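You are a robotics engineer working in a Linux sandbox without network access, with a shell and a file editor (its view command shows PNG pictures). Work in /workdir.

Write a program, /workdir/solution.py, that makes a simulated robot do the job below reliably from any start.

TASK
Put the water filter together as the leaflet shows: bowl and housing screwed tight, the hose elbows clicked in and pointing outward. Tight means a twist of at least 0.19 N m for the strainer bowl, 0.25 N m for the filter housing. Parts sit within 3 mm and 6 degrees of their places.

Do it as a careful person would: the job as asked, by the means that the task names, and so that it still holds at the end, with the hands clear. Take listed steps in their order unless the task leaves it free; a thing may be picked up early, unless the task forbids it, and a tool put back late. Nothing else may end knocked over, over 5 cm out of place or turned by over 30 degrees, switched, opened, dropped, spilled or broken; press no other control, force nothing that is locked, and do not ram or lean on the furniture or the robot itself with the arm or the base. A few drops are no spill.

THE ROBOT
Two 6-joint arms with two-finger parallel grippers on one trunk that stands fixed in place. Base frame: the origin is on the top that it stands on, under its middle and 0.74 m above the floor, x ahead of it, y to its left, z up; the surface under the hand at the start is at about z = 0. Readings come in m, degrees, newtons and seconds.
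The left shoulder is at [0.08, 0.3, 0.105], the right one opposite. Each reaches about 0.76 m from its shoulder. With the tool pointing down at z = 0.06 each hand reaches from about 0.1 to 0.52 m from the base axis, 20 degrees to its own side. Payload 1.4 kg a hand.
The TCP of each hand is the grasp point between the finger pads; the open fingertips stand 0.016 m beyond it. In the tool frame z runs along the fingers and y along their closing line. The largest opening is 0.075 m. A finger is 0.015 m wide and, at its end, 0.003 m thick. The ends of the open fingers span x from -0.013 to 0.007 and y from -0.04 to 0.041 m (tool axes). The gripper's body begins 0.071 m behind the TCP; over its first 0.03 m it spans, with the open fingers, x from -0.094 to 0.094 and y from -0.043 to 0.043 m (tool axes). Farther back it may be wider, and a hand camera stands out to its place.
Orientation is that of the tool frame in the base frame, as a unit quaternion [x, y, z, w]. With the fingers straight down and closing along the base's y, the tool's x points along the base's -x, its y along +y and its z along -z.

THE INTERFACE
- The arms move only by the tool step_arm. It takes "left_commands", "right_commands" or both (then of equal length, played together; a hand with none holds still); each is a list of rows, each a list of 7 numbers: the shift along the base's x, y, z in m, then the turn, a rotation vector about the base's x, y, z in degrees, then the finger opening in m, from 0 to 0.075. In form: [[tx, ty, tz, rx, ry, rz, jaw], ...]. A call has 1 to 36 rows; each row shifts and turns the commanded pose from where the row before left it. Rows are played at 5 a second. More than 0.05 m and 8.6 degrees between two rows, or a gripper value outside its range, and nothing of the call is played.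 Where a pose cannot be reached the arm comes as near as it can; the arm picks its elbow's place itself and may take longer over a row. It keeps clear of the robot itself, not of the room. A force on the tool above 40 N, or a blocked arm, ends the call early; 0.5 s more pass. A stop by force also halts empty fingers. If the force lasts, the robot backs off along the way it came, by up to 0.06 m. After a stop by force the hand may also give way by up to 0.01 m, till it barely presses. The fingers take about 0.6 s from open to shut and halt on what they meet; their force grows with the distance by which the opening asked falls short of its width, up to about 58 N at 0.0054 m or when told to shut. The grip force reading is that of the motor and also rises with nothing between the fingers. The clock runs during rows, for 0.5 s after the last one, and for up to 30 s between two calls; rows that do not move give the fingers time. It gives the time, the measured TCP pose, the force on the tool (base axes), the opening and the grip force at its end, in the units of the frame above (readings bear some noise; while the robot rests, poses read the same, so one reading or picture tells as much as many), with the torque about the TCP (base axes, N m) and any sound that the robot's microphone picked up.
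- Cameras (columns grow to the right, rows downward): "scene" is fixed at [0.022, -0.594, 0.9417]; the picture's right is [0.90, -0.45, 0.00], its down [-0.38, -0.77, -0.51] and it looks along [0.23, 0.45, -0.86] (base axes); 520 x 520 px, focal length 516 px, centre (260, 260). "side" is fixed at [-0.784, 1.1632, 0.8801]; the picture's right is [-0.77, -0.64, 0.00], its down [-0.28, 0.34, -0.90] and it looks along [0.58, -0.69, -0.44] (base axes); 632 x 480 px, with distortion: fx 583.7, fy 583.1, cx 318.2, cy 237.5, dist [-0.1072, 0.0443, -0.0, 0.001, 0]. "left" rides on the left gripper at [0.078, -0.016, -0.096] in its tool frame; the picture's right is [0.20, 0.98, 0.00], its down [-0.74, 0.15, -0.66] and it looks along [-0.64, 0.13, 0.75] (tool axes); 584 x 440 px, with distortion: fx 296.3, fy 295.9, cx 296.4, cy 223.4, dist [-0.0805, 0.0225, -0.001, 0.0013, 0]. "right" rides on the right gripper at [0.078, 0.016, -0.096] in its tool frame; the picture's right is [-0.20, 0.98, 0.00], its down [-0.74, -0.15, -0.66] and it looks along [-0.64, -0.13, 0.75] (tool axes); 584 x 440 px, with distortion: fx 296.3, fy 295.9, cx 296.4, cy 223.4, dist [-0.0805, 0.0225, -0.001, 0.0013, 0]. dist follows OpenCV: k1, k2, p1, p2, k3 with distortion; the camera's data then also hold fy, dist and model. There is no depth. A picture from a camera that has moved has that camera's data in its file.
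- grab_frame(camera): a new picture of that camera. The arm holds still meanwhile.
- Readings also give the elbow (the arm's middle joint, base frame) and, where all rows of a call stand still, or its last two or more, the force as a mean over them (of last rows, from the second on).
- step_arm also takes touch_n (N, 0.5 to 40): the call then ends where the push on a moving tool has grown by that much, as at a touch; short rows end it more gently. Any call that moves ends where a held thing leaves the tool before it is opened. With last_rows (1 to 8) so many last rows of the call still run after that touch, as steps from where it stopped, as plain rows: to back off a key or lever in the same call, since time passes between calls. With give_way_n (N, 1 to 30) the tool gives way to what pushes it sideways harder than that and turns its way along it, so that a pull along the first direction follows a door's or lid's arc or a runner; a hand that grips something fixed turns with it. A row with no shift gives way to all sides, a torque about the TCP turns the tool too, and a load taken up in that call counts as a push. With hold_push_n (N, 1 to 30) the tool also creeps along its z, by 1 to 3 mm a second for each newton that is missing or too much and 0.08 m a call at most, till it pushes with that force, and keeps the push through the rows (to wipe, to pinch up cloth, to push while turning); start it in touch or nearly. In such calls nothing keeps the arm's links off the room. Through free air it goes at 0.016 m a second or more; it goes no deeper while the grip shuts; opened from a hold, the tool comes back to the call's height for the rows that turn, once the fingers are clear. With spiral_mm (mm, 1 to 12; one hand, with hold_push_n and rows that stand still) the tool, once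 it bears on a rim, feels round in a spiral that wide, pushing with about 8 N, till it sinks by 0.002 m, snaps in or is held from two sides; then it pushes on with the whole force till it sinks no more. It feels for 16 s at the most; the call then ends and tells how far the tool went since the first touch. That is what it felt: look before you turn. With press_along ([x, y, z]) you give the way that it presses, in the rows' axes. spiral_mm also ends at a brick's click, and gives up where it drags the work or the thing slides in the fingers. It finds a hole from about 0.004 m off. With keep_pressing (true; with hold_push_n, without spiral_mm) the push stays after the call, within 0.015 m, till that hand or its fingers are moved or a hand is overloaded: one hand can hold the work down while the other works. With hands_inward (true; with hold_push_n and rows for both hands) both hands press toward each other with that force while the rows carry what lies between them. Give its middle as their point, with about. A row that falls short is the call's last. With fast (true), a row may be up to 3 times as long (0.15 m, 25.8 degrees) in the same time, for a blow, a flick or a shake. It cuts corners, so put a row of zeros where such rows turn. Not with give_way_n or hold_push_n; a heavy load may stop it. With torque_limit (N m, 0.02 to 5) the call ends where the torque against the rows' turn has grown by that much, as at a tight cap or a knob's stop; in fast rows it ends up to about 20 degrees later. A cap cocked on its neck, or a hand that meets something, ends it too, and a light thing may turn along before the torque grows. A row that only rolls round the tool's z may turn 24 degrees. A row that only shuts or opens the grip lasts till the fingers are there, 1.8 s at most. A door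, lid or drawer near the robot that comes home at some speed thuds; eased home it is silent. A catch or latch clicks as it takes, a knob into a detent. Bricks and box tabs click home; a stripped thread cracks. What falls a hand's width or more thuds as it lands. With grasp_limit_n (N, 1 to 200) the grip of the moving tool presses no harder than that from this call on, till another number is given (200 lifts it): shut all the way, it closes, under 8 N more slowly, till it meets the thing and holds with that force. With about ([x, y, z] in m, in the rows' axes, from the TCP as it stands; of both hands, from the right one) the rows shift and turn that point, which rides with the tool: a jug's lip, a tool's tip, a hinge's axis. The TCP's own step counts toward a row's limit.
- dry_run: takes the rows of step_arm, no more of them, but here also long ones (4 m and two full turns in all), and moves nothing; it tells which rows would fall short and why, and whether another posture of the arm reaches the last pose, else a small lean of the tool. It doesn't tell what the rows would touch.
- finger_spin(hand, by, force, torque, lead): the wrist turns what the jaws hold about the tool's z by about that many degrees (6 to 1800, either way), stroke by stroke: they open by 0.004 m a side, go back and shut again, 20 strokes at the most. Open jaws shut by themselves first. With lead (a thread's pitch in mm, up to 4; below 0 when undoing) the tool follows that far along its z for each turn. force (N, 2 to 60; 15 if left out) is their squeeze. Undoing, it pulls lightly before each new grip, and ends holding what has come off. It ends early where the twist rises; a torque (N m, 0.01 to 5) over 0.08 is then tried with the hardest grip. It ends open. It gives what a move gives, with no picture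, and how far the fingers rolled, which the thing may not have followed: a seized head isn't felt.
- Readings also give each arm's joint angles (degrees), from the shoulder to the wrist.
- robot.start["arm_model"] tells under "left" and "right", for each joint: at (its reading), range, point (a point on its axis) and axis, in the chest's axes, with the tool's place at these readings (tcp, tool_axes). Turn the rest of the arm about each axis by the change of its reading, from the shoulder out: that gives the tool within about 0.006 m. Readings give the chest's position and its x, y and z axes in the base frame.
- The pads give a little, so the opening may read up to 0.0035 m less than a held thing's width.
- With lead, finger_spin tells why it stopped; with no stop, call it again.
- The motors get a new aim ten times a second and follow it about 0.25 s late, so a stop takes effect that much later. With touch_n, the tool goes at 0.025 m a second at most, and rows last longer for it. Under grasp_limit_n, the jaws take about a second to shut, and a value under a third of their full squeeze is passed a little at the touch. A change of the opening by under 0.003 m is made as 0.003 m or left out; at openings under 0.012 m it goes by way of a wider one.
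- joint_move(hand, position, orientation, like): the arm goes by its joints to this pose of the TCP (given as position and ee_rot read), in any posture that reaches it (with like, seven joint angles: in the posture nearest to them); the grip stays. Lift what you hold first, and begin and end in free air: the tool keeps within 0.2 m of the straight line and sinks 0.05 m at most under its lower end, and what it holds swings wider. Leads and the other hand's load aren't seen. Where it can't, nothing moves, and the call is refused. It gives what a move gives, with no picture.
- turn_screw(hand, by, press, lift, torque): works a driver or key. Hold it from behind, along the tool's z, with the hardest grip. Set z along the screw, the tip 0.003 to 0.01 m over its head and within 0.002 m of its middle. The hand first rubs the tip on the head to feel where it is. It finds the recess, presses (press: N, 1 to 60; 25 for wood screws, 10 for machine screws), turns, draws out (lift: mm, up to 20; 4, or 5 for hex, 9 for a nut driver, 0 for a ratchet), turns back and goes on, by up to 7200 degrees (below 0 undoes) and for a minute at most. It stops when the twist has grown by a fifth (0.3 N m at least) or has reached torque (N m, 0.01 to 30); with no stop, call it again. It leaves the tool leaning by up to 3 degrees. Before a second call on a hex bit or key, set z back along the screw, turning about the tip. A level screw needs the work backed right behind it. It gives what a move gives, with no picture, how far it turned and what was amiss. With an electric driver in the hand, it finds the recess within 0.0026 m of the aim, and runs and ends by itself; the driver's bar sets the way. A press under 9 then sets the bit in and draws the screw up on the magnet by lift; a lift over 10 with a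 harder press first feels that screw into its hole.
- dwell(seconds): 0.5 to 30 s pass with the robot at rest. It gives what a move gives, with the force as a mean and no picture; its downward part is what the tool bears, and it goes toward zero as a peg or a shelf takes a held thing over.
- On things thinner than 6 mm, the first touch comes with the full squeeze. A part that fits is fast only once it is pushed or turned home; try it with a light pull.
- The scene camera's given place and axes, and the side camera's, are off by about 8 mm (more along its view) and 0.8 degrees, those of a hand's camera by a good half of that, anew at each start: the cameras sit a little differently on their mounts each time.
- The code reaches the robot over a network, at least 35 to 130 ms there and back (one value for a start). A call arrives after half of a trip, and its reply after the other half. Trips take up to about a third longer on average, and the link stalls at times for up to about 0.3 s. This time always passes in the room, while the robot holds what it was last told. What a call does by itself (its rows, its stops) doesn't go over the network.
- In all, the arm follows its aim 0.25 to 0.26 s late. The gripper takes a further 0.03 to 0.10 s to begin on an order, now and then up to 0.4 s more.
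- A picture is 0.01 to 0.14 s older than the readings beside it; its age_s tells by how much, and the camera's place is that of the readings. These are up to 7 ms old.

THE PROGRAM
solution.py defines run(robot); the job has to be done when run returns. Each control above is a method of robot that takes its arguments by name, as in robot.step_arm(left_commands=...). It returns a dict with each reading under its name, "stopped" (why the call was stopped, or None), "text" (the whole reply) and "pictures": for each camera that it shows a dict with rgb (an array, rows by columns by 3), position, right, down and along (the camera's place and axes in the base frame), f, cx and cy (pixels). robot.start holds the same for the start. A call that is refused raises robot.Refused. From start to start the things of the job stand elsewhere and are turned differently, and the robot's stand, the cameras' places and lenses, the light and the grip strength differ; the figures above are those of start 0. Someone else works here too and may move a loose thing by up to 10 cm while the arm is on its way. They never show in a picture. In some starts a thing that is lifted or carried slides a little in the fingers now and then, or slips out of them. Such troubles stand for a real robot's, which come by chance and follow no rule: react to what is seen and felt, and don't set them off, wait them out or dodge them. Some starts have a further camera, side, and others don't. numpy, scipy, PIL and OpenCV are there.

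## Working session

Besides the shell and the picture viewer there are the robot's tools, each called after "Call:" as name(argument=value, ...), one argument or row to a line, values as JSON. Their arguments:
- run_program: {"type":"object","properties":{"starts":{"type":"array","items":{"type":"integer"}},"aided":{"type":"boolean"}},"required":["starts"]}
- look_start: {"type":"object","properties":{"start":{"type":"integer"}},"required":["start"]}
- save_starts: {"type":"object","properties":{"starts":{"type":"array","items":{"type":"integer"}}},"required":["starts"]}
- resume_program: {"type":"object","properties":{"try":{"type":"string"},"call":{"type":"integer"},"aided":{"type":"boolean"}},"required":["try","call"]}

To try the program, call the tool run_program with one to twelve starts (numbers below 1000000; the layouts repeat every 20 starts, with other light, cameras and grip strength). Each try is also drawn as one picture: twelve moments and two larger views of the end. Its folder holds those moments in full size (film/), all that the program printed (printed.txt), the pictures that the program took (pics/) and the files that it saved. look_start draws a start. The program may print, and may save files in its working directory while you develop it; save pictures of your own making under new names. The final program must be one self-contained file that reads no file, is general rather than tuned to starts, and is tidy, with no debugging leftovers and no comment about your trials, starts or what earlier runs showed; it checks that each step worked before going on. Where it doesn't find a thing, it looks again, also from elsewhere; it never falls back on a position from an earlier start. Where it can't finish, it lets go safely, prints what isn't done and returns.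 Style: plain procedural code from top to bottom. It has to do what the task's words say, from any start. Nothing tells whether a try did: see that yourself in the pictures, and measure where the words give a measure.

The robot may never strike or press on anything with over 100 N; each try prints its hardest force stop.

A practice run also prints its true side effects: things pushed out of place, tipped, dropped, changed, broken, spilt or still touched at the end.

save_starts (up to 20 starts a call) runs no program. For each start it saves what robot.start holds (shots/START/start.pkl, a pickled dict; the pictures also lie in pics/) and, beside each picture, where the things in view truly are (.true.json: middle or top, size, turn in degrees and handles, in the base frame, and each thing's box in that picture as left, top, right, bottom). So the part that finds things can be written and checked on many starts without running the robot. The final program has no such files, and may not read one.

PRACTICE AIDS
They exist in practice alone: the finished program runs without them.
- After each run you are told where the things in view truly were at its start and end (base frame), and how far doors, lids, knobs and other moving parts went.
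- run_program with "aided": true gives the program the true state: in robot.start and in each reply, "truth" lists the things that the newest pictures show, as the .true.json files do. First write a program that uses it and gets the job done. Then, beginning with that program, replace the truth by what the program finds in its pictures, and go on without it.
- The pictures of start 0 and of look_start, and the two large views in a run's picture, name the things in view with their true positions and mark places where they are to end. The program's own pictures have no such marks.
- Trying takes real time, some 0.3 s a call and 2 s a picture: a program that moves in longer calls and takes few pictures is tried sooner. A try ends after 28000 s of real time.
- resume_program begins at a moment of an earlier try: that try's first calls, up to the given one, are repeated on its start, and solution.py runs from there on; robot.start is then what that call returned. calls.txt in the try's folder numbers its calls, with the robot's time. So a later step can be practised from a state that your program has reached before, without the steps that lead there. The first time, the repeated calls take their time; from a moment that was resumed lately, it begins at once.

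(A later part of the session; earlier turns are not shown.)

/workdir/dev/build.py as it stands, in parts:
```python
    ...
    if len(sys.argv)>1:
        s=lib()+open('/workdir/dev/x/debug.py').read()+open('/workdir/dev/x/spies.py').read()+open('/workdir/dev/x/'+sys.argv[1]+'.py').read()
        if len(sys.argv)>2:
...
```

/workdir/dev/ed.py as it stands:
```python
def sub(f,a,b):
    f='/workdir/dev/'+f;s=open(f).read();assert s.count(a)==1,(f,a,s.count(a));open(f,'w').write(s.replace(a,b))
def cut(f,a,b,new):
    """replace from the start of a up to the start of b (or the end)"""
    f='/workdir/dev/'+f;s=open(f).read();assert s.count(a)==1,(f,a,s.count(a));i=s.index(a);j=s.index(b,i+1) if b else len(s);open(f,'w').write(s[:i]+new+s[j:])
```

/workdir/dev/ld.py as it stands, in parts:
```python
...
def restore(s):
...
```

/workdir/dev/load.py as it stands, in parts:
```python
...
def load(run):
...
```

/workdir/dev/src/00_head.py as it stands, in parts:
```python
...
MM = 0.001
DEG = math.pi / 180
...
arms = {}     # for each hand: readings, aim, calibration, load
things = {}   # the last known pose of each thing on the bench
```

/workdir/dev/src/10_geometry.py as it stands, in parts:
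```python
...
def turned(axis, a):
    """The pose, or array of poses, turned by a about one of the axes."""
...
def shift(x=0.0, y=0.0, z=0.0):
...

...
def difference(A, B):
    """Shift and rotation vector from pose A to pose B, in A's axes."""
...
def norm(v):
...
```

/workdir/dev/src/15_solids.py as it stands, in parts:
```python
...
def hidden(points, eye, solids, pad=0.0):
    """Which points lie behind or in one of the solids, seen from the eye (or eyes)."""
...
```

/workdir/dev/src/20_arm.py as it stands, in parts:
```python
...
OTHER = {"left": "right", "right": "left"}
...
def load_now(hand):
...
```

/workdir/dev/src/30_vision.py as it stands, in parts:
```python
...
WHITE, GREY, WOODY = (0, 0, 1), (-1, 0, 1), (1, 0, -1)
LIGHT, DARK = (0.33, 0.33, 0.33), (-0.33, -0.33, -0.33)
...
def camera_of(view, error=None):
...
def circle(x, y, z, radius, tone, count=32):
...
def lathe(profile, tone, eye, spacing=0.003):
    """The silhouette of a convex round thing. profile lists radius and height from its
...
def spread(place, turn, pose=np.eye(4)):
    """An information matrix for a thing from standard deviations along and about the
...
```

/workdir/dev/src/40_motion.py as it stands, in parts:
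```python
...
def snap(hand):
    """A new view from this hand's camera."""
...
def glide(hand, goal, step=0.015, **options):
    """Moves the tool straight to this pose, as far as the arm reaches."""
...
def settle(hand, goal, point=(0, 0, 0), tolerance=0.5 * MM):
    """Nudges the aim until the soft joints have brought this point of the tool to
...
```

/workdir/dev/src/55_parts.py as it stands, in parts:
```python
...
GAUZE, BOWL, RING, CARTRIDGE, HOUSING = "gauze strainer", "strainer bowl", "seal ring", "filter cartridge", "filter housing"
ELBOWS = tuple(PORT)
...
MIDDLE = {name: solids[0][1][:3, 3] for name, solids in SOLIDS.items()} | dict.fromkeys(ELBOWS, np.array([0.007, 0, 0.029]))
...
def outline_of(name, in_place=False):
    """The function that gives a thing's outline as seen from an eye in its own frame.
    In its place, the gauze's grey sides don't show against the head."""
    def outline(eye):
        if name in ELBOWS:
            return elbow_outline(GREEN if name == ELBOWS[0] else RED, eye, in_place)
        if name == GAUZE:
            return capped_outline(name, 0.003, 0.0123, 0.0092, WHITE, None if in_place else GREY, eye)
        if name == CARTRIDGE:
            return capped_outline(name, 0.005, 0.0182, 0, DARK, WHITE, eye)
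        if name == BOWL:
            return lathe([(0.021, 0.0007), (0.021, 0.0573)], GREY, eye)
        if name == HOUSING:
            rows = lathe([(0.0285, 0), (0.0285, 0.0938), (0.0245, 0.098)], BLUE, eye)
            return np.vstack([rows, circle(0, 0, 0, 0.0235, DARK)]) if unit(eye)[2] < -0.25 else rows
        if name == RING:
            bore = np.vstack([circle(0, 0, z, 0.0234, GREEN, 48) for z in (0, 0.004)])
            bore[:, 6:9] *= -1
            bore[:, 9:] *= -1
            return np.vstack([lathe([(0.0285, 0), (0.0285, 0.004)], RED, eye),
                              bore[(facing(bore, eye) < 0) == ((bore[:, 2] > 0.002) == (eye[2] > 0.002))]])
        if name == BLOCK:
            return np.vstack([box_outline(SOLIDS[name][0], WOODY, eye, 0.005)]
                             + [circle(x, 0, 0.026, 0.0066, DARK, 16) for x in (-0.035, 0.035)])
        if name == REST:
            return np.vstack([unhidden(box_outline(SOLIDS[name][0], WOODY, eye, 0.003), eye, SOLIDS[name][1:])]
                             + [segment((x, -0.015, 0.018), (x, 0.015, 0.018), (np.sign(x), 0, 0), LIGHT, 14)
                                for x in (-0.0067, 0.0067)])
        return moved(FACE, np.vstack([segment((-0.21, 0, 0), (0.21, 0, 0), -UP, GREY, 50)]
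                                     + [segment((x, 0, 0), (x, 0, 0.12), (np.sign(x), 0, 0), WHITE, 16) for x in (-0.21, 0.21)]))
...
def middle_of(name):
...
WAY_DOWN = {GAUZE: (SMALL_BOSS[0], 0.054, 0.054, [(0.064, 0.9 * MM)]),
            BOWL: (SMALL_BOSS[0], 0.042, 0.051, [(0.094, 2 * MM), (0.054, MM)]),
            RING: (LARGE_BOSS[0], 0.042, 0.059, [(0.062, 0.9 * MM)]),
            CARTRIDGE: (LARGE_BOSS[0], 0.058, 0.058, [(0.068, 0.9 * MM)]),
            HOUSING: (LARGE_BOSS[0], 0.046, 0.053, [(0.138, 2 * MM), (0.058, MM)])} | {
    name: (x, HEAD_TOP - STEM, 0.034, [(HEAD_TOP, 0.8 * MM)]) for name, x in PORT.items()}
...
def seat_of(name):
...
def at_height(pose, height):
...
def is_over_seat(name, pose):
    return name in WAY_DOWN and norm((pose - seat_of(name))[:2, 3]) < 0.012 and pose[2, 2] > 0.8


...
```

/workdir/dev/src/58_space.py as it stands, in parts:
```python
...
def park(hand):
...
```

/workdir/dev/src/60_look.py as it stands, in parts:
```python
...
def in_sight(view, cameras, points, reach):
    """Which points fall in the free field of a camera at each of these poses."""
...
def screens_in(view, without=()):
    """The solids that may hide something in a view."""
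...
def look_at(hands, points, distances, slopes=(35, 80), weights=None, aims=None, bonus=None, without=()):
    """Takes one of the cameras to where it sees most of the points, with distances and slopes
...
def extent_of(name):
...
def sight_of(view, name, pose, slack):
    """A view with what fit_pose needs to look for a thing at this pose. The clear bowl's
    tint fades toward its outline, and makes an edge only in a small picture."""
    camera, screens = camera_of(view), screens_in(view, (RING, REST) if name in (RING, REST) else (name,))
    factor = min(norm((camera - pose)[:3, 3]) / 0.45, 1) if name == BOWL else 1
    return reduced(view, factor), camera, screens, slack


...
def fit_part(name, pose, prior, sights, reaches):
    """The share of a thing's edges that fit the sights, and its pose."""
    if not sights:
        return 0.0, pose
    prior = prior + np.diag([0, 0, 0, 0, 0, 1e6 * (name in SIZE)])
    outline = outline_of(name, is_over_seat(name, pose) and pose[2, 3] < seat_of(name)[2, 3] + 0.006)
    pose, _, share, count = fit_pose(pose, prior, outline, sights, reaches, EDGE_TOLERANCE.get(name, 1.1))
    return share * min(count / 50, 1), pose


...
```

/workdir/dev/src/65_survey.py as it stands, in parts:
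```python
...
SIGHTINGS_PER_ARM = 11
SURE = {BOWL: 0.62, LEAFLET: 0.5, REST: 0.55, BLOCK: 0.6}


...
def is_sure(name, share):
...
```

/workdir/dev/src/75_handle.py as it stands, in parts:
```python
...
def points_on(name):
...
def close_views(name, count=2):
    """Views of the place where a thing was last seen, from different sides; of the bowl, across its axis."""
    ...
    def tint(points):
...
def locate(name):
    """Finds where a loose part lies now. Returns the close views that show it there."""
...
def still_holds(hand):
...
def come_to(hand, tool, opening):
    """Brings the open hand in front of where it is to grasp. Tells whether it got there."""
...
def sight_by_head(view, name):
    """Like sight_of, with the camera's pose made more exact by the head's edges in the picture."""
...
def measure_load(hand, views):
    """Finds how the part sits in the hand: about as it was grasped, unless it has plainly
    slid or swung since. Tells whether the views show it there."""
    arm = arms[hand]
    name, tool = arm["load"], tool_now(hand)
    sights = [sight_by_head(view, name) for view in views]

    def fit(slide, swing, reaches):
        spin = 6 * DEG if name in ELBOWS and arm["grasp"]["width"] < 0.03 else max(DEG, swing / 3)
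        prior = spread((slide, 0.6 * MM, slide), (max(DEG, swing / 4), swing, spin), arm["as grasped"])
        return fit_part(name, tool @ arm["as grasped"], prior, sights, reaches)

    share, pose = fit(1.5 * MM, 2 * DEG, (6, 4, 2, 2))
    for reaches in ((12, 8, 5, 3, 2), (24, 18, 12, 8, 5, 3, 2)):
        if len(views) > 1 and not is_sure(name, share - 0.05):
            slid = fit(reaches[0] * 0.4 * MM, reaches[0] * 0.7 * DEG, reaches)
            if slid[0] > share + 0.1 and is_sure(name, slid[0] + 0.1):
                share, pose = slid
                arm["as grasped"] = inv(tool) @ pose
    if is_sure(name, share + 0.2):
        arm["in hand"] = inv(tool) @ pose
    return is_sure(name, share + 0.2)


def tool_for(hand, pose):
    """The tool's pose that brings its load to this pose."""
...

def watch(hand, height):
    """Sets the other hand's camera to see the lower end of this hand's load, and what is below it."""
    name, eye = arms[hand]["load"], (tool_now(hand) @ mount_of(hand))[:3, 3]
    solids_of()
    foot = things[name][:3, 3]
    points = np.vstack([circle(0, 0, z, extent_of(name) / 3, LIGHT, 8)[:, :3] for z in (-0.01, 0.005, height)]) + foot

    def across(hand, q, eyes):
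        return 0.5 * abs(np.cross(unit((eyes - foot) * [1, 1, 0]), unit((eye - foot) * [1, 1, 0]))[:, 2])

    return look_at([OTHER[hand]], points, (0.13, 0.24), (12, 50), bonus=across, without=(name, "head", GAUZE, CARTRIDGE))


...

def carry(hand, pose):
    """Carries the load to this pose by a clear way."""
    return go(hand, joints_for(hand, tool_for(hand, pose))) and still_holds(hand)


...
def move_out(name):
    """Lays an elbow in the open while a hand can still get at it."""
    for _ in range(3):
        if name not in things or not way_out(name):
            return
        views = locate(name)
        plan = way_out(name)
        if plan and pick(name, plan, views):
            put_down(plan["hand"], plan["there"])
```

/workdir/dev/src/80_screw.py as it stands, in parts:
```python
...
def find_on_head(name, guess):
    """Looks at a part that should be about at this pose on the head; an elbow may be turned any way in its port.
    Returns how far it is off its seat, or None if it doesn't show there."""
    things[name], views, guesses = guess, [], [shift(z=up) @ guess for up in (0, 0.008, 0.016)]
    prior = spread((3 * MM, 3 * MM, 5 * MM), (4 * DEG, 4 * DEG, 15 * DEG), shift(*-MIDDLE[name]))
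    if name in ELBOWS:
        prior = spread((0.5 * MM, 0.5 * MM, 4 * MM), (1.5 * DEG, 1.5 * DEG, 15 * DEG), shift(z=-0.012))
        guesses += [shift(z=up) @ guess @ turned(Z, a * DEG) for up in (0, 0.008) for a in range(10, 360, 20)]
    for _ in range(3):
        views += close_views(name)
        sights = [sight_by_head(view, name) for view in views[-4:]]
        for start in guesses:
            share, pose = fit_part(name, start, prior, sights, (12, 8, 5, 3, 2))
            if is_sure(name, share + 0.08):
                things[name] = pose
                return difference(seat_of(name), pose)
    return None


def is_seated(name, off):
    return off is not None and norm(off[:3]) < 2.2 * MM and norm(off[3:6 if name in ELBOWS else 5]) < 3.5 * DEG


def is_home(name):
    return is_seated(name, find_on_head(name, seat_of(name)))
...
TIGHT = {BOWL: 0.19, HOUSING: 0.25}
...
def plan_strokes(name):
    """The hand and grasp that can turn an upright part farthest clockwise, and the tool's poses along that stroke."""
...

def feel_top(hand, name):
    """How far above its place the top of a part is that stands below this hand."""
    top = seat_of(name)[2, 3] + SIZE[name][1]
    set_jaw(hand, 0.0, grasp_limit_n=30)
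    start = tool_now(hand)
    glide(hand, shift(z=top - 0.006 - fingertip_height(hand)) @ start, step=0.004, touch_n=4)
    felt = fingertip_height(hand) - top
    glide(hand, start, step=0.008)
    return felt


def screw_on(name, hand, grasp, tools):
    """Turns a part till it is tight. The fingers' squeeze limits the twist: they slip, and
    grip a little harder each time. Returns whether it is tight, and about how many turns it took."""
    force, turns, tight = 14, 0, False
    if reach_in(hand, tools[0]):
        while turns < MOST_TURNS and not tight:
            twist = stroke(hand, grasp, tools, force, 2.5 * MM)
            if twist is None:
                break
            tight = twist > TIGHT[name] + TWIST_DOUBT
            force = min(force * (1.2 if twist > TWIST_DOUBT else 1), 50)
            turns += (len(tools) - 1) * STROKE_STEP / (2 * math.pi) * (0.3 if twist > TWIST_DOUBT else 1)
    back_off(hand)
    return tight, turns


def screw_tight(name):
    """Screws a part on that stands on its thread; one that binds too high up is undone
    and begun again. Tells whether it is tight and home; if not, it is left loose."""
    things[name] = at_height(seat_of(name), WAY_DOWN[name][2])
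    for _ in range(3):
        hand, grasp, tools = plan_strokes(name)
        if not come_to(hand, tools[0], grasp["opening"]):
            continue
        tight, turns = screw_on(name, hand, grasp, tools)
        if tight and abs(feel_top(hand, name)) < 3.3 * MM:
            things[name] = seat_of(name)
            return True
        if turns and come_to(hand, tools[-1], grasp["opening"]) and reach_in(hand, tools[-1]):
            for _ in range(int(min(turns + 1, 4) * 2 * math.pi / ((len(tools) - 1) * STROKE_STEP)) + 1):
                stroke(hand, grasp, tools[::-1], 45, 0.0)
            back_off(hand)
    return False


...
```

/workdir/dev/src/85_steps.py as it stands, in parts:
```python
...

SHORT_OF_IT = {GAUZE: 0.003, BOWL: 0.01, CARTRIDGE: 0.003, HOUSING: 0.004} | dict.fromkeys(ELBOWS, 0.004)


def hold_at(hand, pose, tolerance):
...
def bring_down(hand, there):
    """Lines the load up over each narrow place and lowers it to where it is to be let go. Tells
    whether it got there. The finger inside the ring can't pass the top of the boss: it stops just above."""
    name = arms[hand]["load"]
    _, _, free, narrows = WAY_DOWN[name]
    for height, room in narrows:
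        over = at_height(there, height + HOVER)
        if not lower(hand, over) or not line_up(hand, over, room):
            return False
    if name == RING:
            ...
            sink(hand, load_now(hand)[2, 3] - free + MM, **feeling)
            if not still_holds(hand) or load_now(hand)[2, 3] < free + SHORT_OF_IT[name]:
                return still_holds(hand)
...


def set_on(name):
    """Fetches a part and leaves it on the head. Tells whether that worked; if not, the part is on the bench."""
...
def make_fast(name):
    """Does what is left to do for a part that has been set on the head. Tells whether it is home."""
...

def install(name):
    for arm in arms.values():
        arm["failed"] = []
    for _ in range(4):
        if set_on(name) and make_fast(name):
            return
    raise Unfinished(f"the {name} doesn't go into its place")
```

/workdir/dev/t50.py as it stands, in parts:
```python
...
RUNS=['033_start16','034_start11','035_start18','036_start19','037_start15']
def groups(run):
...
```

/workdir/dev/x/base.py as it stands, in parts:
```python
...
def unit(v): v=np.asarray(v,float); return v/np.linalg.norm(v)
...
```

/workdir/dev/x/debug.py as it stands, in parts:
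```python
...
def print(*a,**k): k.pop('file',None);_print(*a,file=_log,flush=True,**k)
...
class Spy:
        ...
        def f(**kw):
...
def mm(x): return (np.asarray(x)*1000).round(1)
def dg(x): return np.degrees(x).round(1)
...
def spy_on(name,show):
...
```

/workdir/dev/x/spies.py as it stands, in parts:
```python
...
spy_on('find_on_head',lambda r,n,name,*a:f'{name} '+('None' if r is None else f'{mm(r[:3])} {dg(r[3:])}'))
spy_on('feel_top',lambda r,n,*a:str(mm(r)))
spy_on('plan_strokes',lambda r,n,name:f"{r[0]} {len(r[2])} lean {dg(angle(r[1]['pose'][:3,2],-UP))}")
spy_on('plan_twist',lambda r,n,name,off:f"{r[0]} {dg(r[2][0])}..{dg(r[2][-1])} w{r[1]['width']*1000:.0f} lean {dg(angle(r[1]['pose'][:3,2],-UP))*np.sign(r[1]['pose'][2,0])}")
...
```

```bash
cd /workdir/dev; cat > /tmp/e3.py <<'EOF'
import sys; sys.path.insert(0,'/workdir/dev')
from ed import *
sub('src/55_parts.py','''    In its place, the gauze's grey sides don't show against the head."""''','''    In its place, the gauze's grey sides don't show against the head, and the clear bowl shows by its rim, not its tint."""''')
sub('src/55_parts.py','''        if name == BOWL:
            return lathe''','''        if name == BOWL and in_place:
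            return lathe([(0.024, 0), (0.024, 0.0535), (0.0205, 0.0575)], WHITE, eye)
        if name == BOWL:
            return lathe''')
sub('src/55_parts.py','''[:2, 3]) < 0.012 and pose''','''[:2, 3]) < 0.016 and pose''')
sub('src/60_look.py','''if name == BOWL else 1
''','''if name == BOWL and not is_over_seat(name, pose) else 1
''')
sub('src/60_look.py','''pose) and pose[2, 3] < seat_of(name)[2, 3] + 0.006)''','''pose) and (name == BOWL or pose[2, 3] < seat_of(name)[2, 3] + 0.006))''')
sub('src/75_handle.py','''        if len(views) > 1 and not is_sure(name, share - 0.05):''','''        if len(views) > 1 and share < BEYOND_DOUBT:''')
sub('src/75_handle.py','''slid[0] > share + 0.1 and''','''slid[0] > share + (0.04 if name == BOWL else 0.1) and''')
sub('src/65_survey.py','''BLOCK: 0.6}
''','''BLOCK: 0.6}   # the share of a thing's edges that have to fit
BEYOND_DOUBT = 0.81
''')
cut('src/75_handle.py','def watch(','def carry(','''def watch(hand, views):
    """A view from the other hand of the lower end of this hand's load and of what is below it, across the given views."""
    name, foot = arms[hand]["load"], load_now(hand)[:3, 3]
    points = np.vstack([circle(0, 0, z, extent_of(name) / 3, LIGHT, 8)[:, :3] for z in (-0.01, 0.005, 0.03)]) + foot

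    def across(hand, q, eyes):
        ways = [unit((eye - foot) * [1, 1, 0]) for eye in [eyes] + [camera_of(view)[:3, 3] for view in views]]
        return 0.5 * np.min([abs(np.cross(ways[0], way)[:, 2]) for way in ways[1:]], 0)

    return look_at([OTHER[hand]], points, (0.13, 0.24), (12, 50), bonus=across, without=(name, "head", GAUZE, CARTRIDGE))


def line_up(hand, pose, tolerance):
    """Brings the held part to this pose, checked by both cameras, from more sides if it shows
    badly. Tells whether it is there."""
    arm, views, off = arms[hand], [], math.inf
    for attempt in range(5):
        if attempt:
            glide(hand, tool_for(hand, pose), step=0.008)
        settle(hand, tool_for(hand, pose), arm["in hand"][:3, 3], tolerance / 2)
        views, off = [snap(camera) for camera in (hand, OTHER[hand])[:max(len(views), 1)]], math.inf
        for count in (2, 3, 4):
            if len(views) < count and still_holds(hand):
                views += filter(None, [watch(hand, views)])
            if (count > 2 or arm["load"] != BOWL) and still_holds(hand) and measure_load(hand, views):
                off = difference(pose, load_now(hand))
                off = max(norm(off[:2]), 0.03 * norm(off[3:5]))
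                break
        if off < tolerance * (0.8 + 0.2 * attempt) or off == math.inf:
            break
    park(OTHER[hand])
    return still_holds(hand) and off < 3 * MM


''')
sub('src/80_screw.py','''        for start in guesses:
            share, pose = fit_part(name, start, prior, sights, (12, 8, 5, 3, 2))
            if is_sure(name, share + 0.08):
                things[name] = pose
                return difference(seat_of(name), pose)
''','''        share, pose = 0.0, guess
        for start in guesses:
            if share < BEYOND_DOUBT:
                share, pose = max((share, pose), fit_part(name, start, prior, sights, (12, 8, 5, 3, 2)), key=lambda fit: fit[0])
        if is_sure(name, share + 0.08 * (name != BOWL)):
            things[name] = pose
            return difference(seat_of(name), pose)
''')
sub('src/80_screw.py','''    for _ in range(3):
        views += close_views(name)
''','''    elif name != RING:
        guesses += [guess @ turned(Z, a * DEG) @ shift(-0.004) @ turned(Y, 14 * DEG) for a in range(0, 360, 45)]
    for _ in range(3):
        views += close_views(name)
''')
sub('src/80_screw.py','''for up in (0, 0.008, 0.016)]''','''for up in (0, 0.004, 0.008, 0.016)]''')
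sub('src/80_screw.py','''should be about at this pose on the head; an elbow may be turned any way in its port.''','''should be about at this pose on the head; it may lean, and an elbow may be turned any way.''')
cut('src/80_screw.py','def feel_top(','def screw_on(','')
cut('src/80_screw.py','def screw_tight(','        if turns and come_to','''def screw_tight(name):
    """Screws a part on if it stands on its thread; one that binds too high up is undone
    and begun again. Tells whether it is tight and home; if not, it is left loose."""
    for _ in range(3):
        off = find_on_head(name, at_height(seat_of(name), WAY_DOWN[name][2]))
        if off is None or norm(off[:2]) > 4 * MM or norm(off[3:5]) > 5 * DEG:
            break
        things[name] = at_height(seat_of(name), WAY_DOWN[name][2])
        hand, grasp, tools = plan_strokes(name)
        if not come_to(hand, tools[0], grasp["opening"]):
            continue
        tight, turns = screw_on(name, hand, grasp, tools)
        if tight and is_home(name):
            return True
''')
sub('src/85_steps.py','BOWL: 0.01,','BOWL: 0.002,')
sub('src/85_steps.py','''def install(name):
    for arm in arms.values():
        arm["failed"] = []
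    for _ in range(4):
        if set_on(name) and make_fast(name):
            return
''','''def install(name):
    """Fits a part. Where the bowl or the housing has come off again, what belongs under it is checked first."""
    for arm in arms.values():
        arm["failed"] = []
    for _ in range(4):
        if set_on(name) and make_fast(name):
            return
        if name in INSIDE and locate(name) and not is_over_seat(name, things[name]) and not is_home(INSIDE[name]):
            install(INSIDE[name])
''')
sub('src/85_steps.py','''dict.fromkeys(ELBOWS, 0.004)
''','''dict.fromkeys(ELBOWS, 0.004)
INSIDE = {BOWL: GAUZE, HOUSING: CARTRIDGE}
''')
sub('x/spies.py',"spy_on('feel_top',lambda r,n,*a:str(mm(r)))\n","spy_on('move_out',lambda r,n,name:f'{name} {n} calls' if n else '')\n")
EOF
python3 /tmp/e3.py; for r in 025_start1 025_start2 025_start3 029_start11 029_start12 029_start13 029_start14 030_start15 030_start16 030_start17 030_start18 030_start19 030_start34; do echo $r $(./log.sh $r | grep -B4 'mark housing on' | grep 'sink\|bring') $(./log.sh $r | grep -o 'feel_top.*'); done
cat > t52.py <<'EOF'
from t50 import *
import itertools
def foh(name,guess,sights):
    prior = spread((3 * MM, 3 * MM, 5 * MM), (4 * DEG, 4 * DEG, 15 * DEG), shift(*-MIDDLE[name]))
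    share,pose=0,guess
    for start in [shift(z=up) @ guess for up in (0, 0.004,0.008, 0.016)]+[guess @ turned(Z, a * DEG) @ shift(-0.004) @ turned(Y, 14 * DEG) for a in range(0, 360, 45)]:
        if share<BEYOND_DOUBT: share,pose=max((share,pose),fit_part(name,start,prior,sights,(12,8,5,3,2)),key=lambda f:f[0])
    return share,difference(seat_of(name),pose)
for run in RUNS:
    for k,sights,guess,true,tilt in groups(run):
        if k!='stands': continue
        S=[s for s in sights if unit(s[1][:3,3]-guess[:3,3])[2]>0.55];out=[]
        for pair in itertools.combinations(S,2):
            sh,off=foh(BOWL,seat_of(BOWL),list(pair));out.append(f'{sh:.2f}:{norm(off[:2])*1000:.1f},{off[2]*1000:.1f},{dg(norm(off[3:5]))}')
        print(run,*out[:7])
for run in ('029_start11','029_start12','029_start13','030_start15','030_start17','030_start18','030_start19'):
    D,V=load(run)
    for name in (BOWL,HOUSING):
      for what in ('home','absent'):
        k=[m for m in D['marks'] if m[0]==name+' done'][0][1];k0=[m for m in D['marks'] if m[0]==INSIDE[name]+' on'][-1][1];S=[]
        for v in V:
            if (v['call']<k) if what=='home' else not k0<v['call']<k0+25: continue
            restore(v['state']);things[name]=seat_of(name);cam=camera_of(v);P=points_on(name)
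            ok=in_sight(v,cam,P,0.26)&~hidden(P,cam[:3,3],screens_in(v,(name,GAUZE,CARTRIDGE,RING,'head')))
            if ok.mean()>0.8 and unit(cam[:3,3]-middle_of(name))[2]>0.5: S.append(sight_by_head(v,name))
        out=[]
        for pair in list(itertools.combinations(S,2))[:7]:
            sh,off=foh(name,seat_of(name),list(pair));out.append(f'{sh:.2f}:{norm(off[:2])*1000:.1f},{off[2]*1000:.1f},{dg(norm(off[3:5]))}')
        print(run,name[-4:],what,*out)
EOF
python3 t52.py
```

```text
025_start1 sink [1.5 0.5 8.2] bring_down True at [1.5 0.5 8.2] feel_top 0.8 feel_top 1.7
025_start2 sink [-0.1 0.4 8.5] bring_down True at [-0.1 0.4 8.5] feel_top 1.7 feel_top 1.8
025_start3 feel_top 0.1
029_start11 sink [][-0.9 -0.1 7. ] bring_down True at [-0.9 -0.1 7. ] feel_top 1.1 feel_top 0.8
029_start12 sink [][-0.5 0.6 7.7] bring_down True at [-0.5 0.6 7.7] feel_top 0.1 feel_top 0.0
029_start13 sink [][-0.4 0.4 6.6] bring_down True at [-0.4 0.4 6.6] feel_top 0.5 feel_top 1.1
029_start14 sink [][ 0. -0.1 6.6] bring_down True at [ 0. -0.1 6.6] feel_top 0.3 feel_top 0.5
030_start15 sink [][-0.8 1. 7.2] bring_down True at [-0.8 1. 7.2] feel_top 0.4 feel_top -0.6
030_start16 sink [][-0.5 -0.1 6.8] bring_down True at [-0.5 -0.1 6.8] feel_top -0.5 feel_top 0.1
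030_start17 sink [][0.5 1.1 7.5] bring_down True at [0.5 1.1 7.5] feel_top -0.4 feel_top 0.1
030_start18 sink [][-1.3 0.9 9.9] bring_down True at [-1.3 0.9 9.9] feel_top 1.0 feel_top 0.3
030_start19 sink [][0.2 0. 7. ] bring_down True at [0.2 0. 7. ] feel_top -0.4 feel_top 0.3
030_start34 sink [][0.1 0.3 7. ] bring_down True at [0.1 0.3 7. ] feel_top 0.3 feel_top 0.1
033_start16 0.74:0.2,7.3,0.3 0.76:0.3,7.8,0.8 0.86:0.3,7.3,0.1 0.74:0.2,7.3,1.4 0.73:0.6,7.2,2.4 0.76:0.3,7.6,0.4 0.66:0.4,7.3,0.5
034_start11 0.79:0.1,7.2,0.0 0.82:0.3,7.3,0.2 0.80:0.2,7.6,0.2 0.84:0.3,7.4,0.3 0.80:0.2,7.5,0.6 0.85:0.2,7.5,0.3
035_start18 0.82:0.3,8.1,0.3
036_start19 0.88:0.3,6.8,0.5 0.73:0.4,6.6,0.2 0.84:0.3,7.1,0.7 0.82:0.1,7.3,1.0 0.81:0.6,6.9,0.6 0.91:0.7,6.9,0.4 0.90:0.3,7.1,0.9
037_start15 0.88:0.9,7.4,1.2 0.83:0.1,7.4,1.0 0.91:0.1,7.1,0.9 0.86:0.4,7.5,0.4 0.87:0.4,8.1,0.3 0.85:0.2,7.6,0.4
029_start11 bowl home 0.72:0.4,-0.1,0.4 0.81:0.9,-0.1,4.0 0.72:0.6,-0.0,1.4 0.77:0.4,-0.6,0.4 0.75:0.5,-0.4,0.4 0.71:0.7,0.8,1.4 0.84:0.8,-1.6,0.6
029_start11 bowl absent 0.15:5.2,11.2,29.6
029_start11 sing home
029_start11 sing absent 0.14:5.0,7.9,5.6
029_start12 bowl home 0.89:1.0,0.6,0.9 0.87:0.9,0.5,0.5 0.77:0.3,-0.1,0.8 0.82:0.1,-0.1,0.4 0.82:3.2,-0.2,4.1 0.76:1.3,-0.3,0.9 0.89:1.8,-0.6,1.8
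029_start12 bowl absent 0.23:10.1,0.6,29.1 0.34:9.6,9.5,4.3 0.15:1.4,11.2,8.2 0.30:10.0,0.4,29.8 0.14:2.2,15.2,1.8 0.24:10.0,-8.6,8.5 0.19:10.3,-0.3,31.9
029_start12 sing home
029_start12 sing absent 0.12:6.2,5.4,14.5
029_start13 bowl home 0.77:0.3,-0.1,0.3 0.84:0.1,0.1,1.5 0.76:0.4,-0.2,0.5 0.71:0.4,-0.2,0.0 0.81:0.4,-0.1,0.4 0.75:0.5,-0.2,0.3 0.86:0.8,0.3,2.3
029_start13 bowl absent 0.10:9.5,8.4,30.7 0.26:12.0,-5.9,24.0 0.12:10.0,-4.0,24.0 0.24:10.9,-1.2,15.9 0.22:14.3,-0.5,30.8 0.13:9.5,3.3,21.3 0.14:5.3,-1.7,18.7
029_start13 sing home
029_start13 sing absent 0.15:4.0,-1.6,16.5
030_start15 bowl home 0.80:0.4,-1.3,0.6 0.87:0.1,0.7,0.3 0.83:0.5,-1.4,0.6 0.88:0.2,0.7,0.2 0.77:0.5,-1.6,0.7 0.83:0.2,0.8,0.2 0.81:0.0,-0.1,1.4
030_start15 bowl absent 0.13:4.0,22.3,10.6
030_start15 sing home
030_start15 sing absent 0.27:4.6,9.5,20.0
030_start17 bowl home 0.92:1.3,0.3,2.6 0.92:1.3,0.7,1.5 0.82:1.0,-0.2,1.8 0.85:0.3,0.4,0.4 0.92:0.1,0.4,0.3 0.95:0.8,0.7,0.7 0.80:1.2,-0.3,2.0
030_start17 bowl absent 0.22:16.2,3.7,40.7
030_start17 sing home
030_start17 sing absent 0.10:4.6,12.0,22.5
030_start18 bowl home 0.83:0.2,0.3,0.3 0.93:0.7,-0.3,0.7 0.83:0.3,-0.1,0.5 0.83:0.3,-0.1,0.5 0.90:0.2,-0.1,0.1 0.81:0.3,0.1,0.3 0.82:0.3,0.1,0.4
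030_start18 bowl absent 0.27:11.4,-4.9,22.8
030_start18 sing home
030_start18 sing absent 0.06:6.9,-5.2,17.5 0.07:9.8,2.9,10.4 0.13:5.8,6.9,10.0
030_start19 bowl home 0.98:1.3,0.3,0.9 0.81:0.5,-0.2,1.1 0.90:0.1,-0.2,0.4 0.97:0.4,-0.2,0.5 0.89:1.2,0.3,1.4 0.94:0.2,-0.3,0.5 0.91:0.2,-0.3,0.5
030_start19 bowl absent 0.23:8.2,2.8,30.7
030_start19 sing home
030_start19 sing absent 0.17:7.7,-2.1,14.6
```

```bash
cd /workdir/dev; cat > /tmp/e4.py <<'EOF'
import sys; sys.path.insert(0,'/workdir/dev')
from ed import *
sub('src/80_screw.py','share + 0.08 * (name != BOWL))','share + 0.08)')
sub('src/80_screw.py','''def is_seated(name, off):
''','''def is_seated(name, off):
    """On a thread, only the height can be off."""
    if name in TIGHT:
        return off is not None and abs(off[2]) < 2.7 * MM
''')
sub('src/55_parts.py','0.042, 0.051,','0.042, 0.05,')
cut('src/85_steps.py','SHORT_OF_IT = ','INSIDE =','')
sub('src/85_steps.py','free + SHORT_OF_IT[name]','free + (4 if name in ELBOWS else 2.5) * MM')
EOF
python3 /tmp/e4.py; python3 build.py full
```

```text
(no output)
```

Call:
run_program(
  starts=[54,35,16,38,23,24],
  aided=true,
)

```text
start 54: the program ran to its end; ended at 2000 s after 839 calls; force stops 0; side effects: none; picture: runs/038_start54/film.png
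truly, at the start (base frame, m): gauze strainer middle [0.43, 0.101, 0.02], turned -92.0 degrees; seal ring middle [0.31, -0.186, 0.02], turned 83.0 degrees; filter cartridge middle [0.396, -0.368, 0.04], turned 84.0 degrees; strainer bowl middle [0.204, 0.102, 0.024], turned -64.0 degrees; filter housing middle [0.479, -0.071, 0.029], turned -110.0 degrees; hose elbow middle [0.511, 0.216, 0.008], turned -74.0 degrees; hose elbow middle [0.415, 0.271, 0.014], turned -131.0 degrees; elbow block middle [0.425, 0.39, 0.013], turned -90.0 degrees; seal rest middle [0.31, -0.186, 0.009], turned -97.0 degrees; filter leaflet middle [0.679, 0.12, 0.133], turned -91.0 degrees
truly, at the end (base frame, m): gauze strainer middle [0.35, 0.148, 0.074], turned -96.0 degrees; seal ring middle [0.35, 0.055, 0.044], turned 144.0 degrees; filter cartridge middle [0.35, 0.055, 0.098], turned 155.0 degrees; strainer bowl middle [0.35, 0.148, 0.071], turned 173.0 degrees; filter housing middle [0.35, 0.055, 0.095], turned -66.0 degrees; hose elbow middle [0.35, 0.238, 0.047], turned -90.0 degrees; hose elbow middle [0.35, -0.038, 0.047], turned -90.0 degrees; elbow block middle [0.425, 0.39, 0.013], turned -90.0 degrees; seal rest middle [0.31, -0.186, 0.009], turned -97.0 degrees

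start 35: the program ran to its end; ended at 2035 s after 834 calls; force stops 0; side effects: none; picture: runs/038_start35/film.png
truly, at the start (base frame, m): gauze strainer middle [0.465, 0.238, 0.02], turned 22.0 degrees; seal ring middle [0.322, -0.211, 0.02], turned 78.0 degrees; filter cartridge middle [0.218, -0.206, 0.04], turned 5.0 degrees; strainer bowl middle [0.306, 0.46, 0.024], turned -9.0 degrees; filter housing middle [0.481, 0.024, 0.029], turned 66.0 degrees; hose elbow middle [0.424, 0.135, 0.008], turned 39.0 degrees; hose elbow middle [0.238, 0.328, 0.008], turned -65.0 degrees; elbow block middle [0.425, 0.39, 0.013], turned -90.0 degrees; seal rest middle [0.322, -0.211, 0.009], turned -102.0 degrees; filter leaflet middle [0.671, 0.123, 0.133], turned -91.0 degrees
truly, at the end (base frame, m): gauze strainer middle [0.35, 0.148, 0.074], turned 7.0 degrees; seal ring middle [0.35, 0.054, 0.044], turned 158.0 degrees; filter cartridge middle [0.351, 0.055, 0.098], turned 33.0 degrees; strainer bowl middle [0.35, 0.148, 0.071], turned -172.0 degrees; filter housing middle [0.35, 0.055, 0.095], turned -153.0 degrees; hose elbow middle [0.35, 0.238, 0.047], turned -89.0 degrees; hose elbow middle [0.35, -0.038, 0.047], turned -90.0 degrees; elbow block middle [0.425, 0.39, 0.013], turned -90.0 degrees; seal rest middle [0.322, -0.21, 0.009], turned -102.0 degrees

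start 16: the program ran to its end; ended at 873 s after 331 calls; force stops 0; side effects: none; picture: runs/038_start16/film.png
truly, at the start (base frame, m): gauze strainer middle [0.574, 0.352, 0.02], turned 0.0 degrees; seal ring middle [0.302, -0.267, 0.02], turned 112.0 degrees; filter cartridge middle [0.428, -0.302, 0.04], turned 19.0 degrees; strainer bowl middle [0.296, 0.264, 0.024], turned 172.0 degrees; filter housing middle [0.517, -0.329, 0.029], turned -93.0 degrees; hose elbow middle [0.268, 0.141, 0.013], turned 121.0 degrees; hose elbow middle [0.286, 0.449, 0.008], turned 108.0 degrees; seal rest middle [0.302, -0.267, 0.009], turned -68.0 degrees; elbow block middle [0.425, 0.34, 0.013], turned -90.0 degrees; filter leaflet middle [0.591, -0.012, 0.133], turned -90.0 degrees
truly, at the end (base frame, m): gauze strainer middle [0.351, 0.098, 0.074], turned -56.0 degrees; seal ring middle [0.302, -0.267, 0.02], turned 112.0 degrees; filter cartridge middle [0.428, -0.302, 0.04], turned 19.0 degrees; strainer bowl middle [0.35, 0.098, 0.071], turned -174.0 degrees; filter housing middle [0.517, -0.329, 0.029], turned -93.0 degrees; hose elbow middle [0.268, 0.141, 0.013], turned 121.0 degrees; hose elbow middle [0.286, 0.449, 0.008], turned 108.0 degrees; elbow block middle [0.425, 0.34, 0.013], turned -90.0 degrees; seal rest middle [0.302, -0.267, 0.009], turned -68.0 degrees; filter leaflet middle [0.591, -0.012, 0.133], turned -90.0 degrees
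EXC Refused('row 1 steps farther than a row can; nothing moved') ['strainer bowl on']

start 38: the program ran to its end; ended at 2010 s after 792 calls; force stops 0; side effects: none; picture: runs/038_start38/film.png
truly, at the start (base frame, m): gauze strainer middle [0.444, 0.466, 0.02], turned -62.0 degrees; seal ring middle [0.215, -0.123, 0.02], turned 63.0 degrees; filter cartridge middle [0.471, -0.024, 0.04], turned 42.0 degrees; strainer bowl middle [0.214, 0.256, 0.024], turned -38.0 degrees; filter housing middle [0.318, -0.366, 0.029], turned -48.0 degrees; hose elbow middle [0.353, 0.316, 0.008], turned 67.0 degrees; hose elbow middle [0.435, 0.072, 0.012], turned 54.0 degrees; elbow block middle [0.425, 0.34, 0.013], turned -90.0 degrees; seal rest middle [0.215, -0.123, 0.009], turned -117.0 degrees; filter leaflet middle [0.646, 0.151, 0.133], turned -86.0 degrees
truly, at the end (base frame, m): gauze strainer middle [0.35, 0.098, 0.074], turned -128.0 degrees; seal ring middle [0.351, 0.005, 0.044], turned 45.0 degrees; filter cartridge middle [0.35, 0.005, 0.098], turned 25.0 degrees; strainer bowl middle [0.35, 0.098, 0.071], turned -171.0 degrees; filter housing middle [0.35, 0.005, 0.095], turned -140.0 degrees; hose elbow middle [0.35, 0.188, 0.047], turned -90.0 degrees; hose elbow middle [0.35, -0.088, 0.047], turned -89.0 degrees; elbow block middle [0.425, 0.34, 0.013], turned -90.0 degrees; seal rest middle [0.215, -0.123, 0.009], turned -117.0 degrees

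start 23: the program ran to its end; ended at 1948 s after 785 calls; force stops 0; side effects: none; picture: runs/038_start23/film.png
truly, at the start (base frame, m): gauze strainer middle [0.463, 0.234, 0.02], turned -60.0 degrees; seal ring middle [0.373, -0.103, 0.02], turned 96.0 degrees; filter cartridge middle [0.224, 0.185, 0.04], turned 17.0 degrees; strainer bowl middle [0.246, 0.448, 0.024], turned 141.0 degrees; filter housing middle [0.491, -0.201, 0.029], turned 3.0 degrees; hose elbow middle [0.464, 0.355, 0.008], turned 112.0 degrees; hose elbow middle [0.15, 0.452, 0.008], turned -165.0 degrees; elbow block middle [0.425, 0.49, 0.013], turned -90.0 degrees; seal rest middle [0.373, -0.103, 0.009], turned -84.0 degrees; filter leaflet middle [0.653, 0.294, 0.133], turned -86.0 degrees
truly, at the end (base frame, m): gauze strainer middle [0.35, 0.248, 0.074], turned -65.0 degrees; seal ring middle [0.35, 0.156, 0.044], turned 70.0 degrees; filter cartridge middle [0.35, 0.155, 0.098], turned 24.0 degrees; strainer bowl middle [0.35, 0.248, 0.071], turned -68.0 degrees; filter housing middle [0.35, 0.155, 0.095], turned -105.0 degrees; hose elbow middle [0.35, 0.338, 0.047], turned -91.0 degrees; hose elbow middle [0.35, 0.062, 0.047], turned -90.0 degrees; elbow block middle [0.425, 0.49, 0.013], turned -90.0 degrees; seal rest middle [0.373, -0.103, 0.009], turned -84.0 degrees

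start 24: the program ran to its end; ended at 2142 s after 913 calls; force stops 0; side effects: none; picture: runs/038_start24/film.png
truly, at the start (base frame, m): gauze strainer middle [0.509, 0.27, 0.02], turned 45.0 degrees; seal ring middle [0.167, -0.253, 0.02], turned 75.0 degrees; filter cartridge middle [0.169, -0.136, 0.04], turned -54.0 degrees; strainer bowl middle [0.198, 0.335, 0.024], turned -7.0 degrees; filter housing middle [0.442, -0.176, 0.029], turned -16.0 degrees; hose elbow middle [0.427, -0.036, 0.008], turned 111.0 degrees; hose elbow middle [0.155, 0.181, 0.008], turned 152.0 degrees; elbow block middle [0.375, 0.24, 0.013], turned -90.0 degrees; filter leaflet middle [0.619, -0.156, 0.133], turned -88.0 degrees; seal rest middle [0.167, -0.253, 0.009], turned -105.0 degrees
truly, at the end (base frame, m): gauze strainer middle [0.3, -0.002, 0.074], turned 13.0 degrees; seal ring middle [0.3, -0.095, 0.044], turned -132.0 degrees; filter cartridge middle [0.3, -0.095, 0.098], turned -73.0 degrees; strainer bowl middle [0.3, -0.002, 0.071], turned 138.0 degrees; filter housing middle [0.3, -0.095, 0.095], turned -130.0 degrees; hose elbow middle [0.3, 0.088, 0.047], turned -89.0 degrees; hose elbow middle [0.3, -0.188, 0.047], turned -90.0 degrees; seal rest middle [0.167, -0.253, 0.009], turned -105.0 degrees; elbow block middle [0.375, 0.24, 0.013], turned -90.0 degrees
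```

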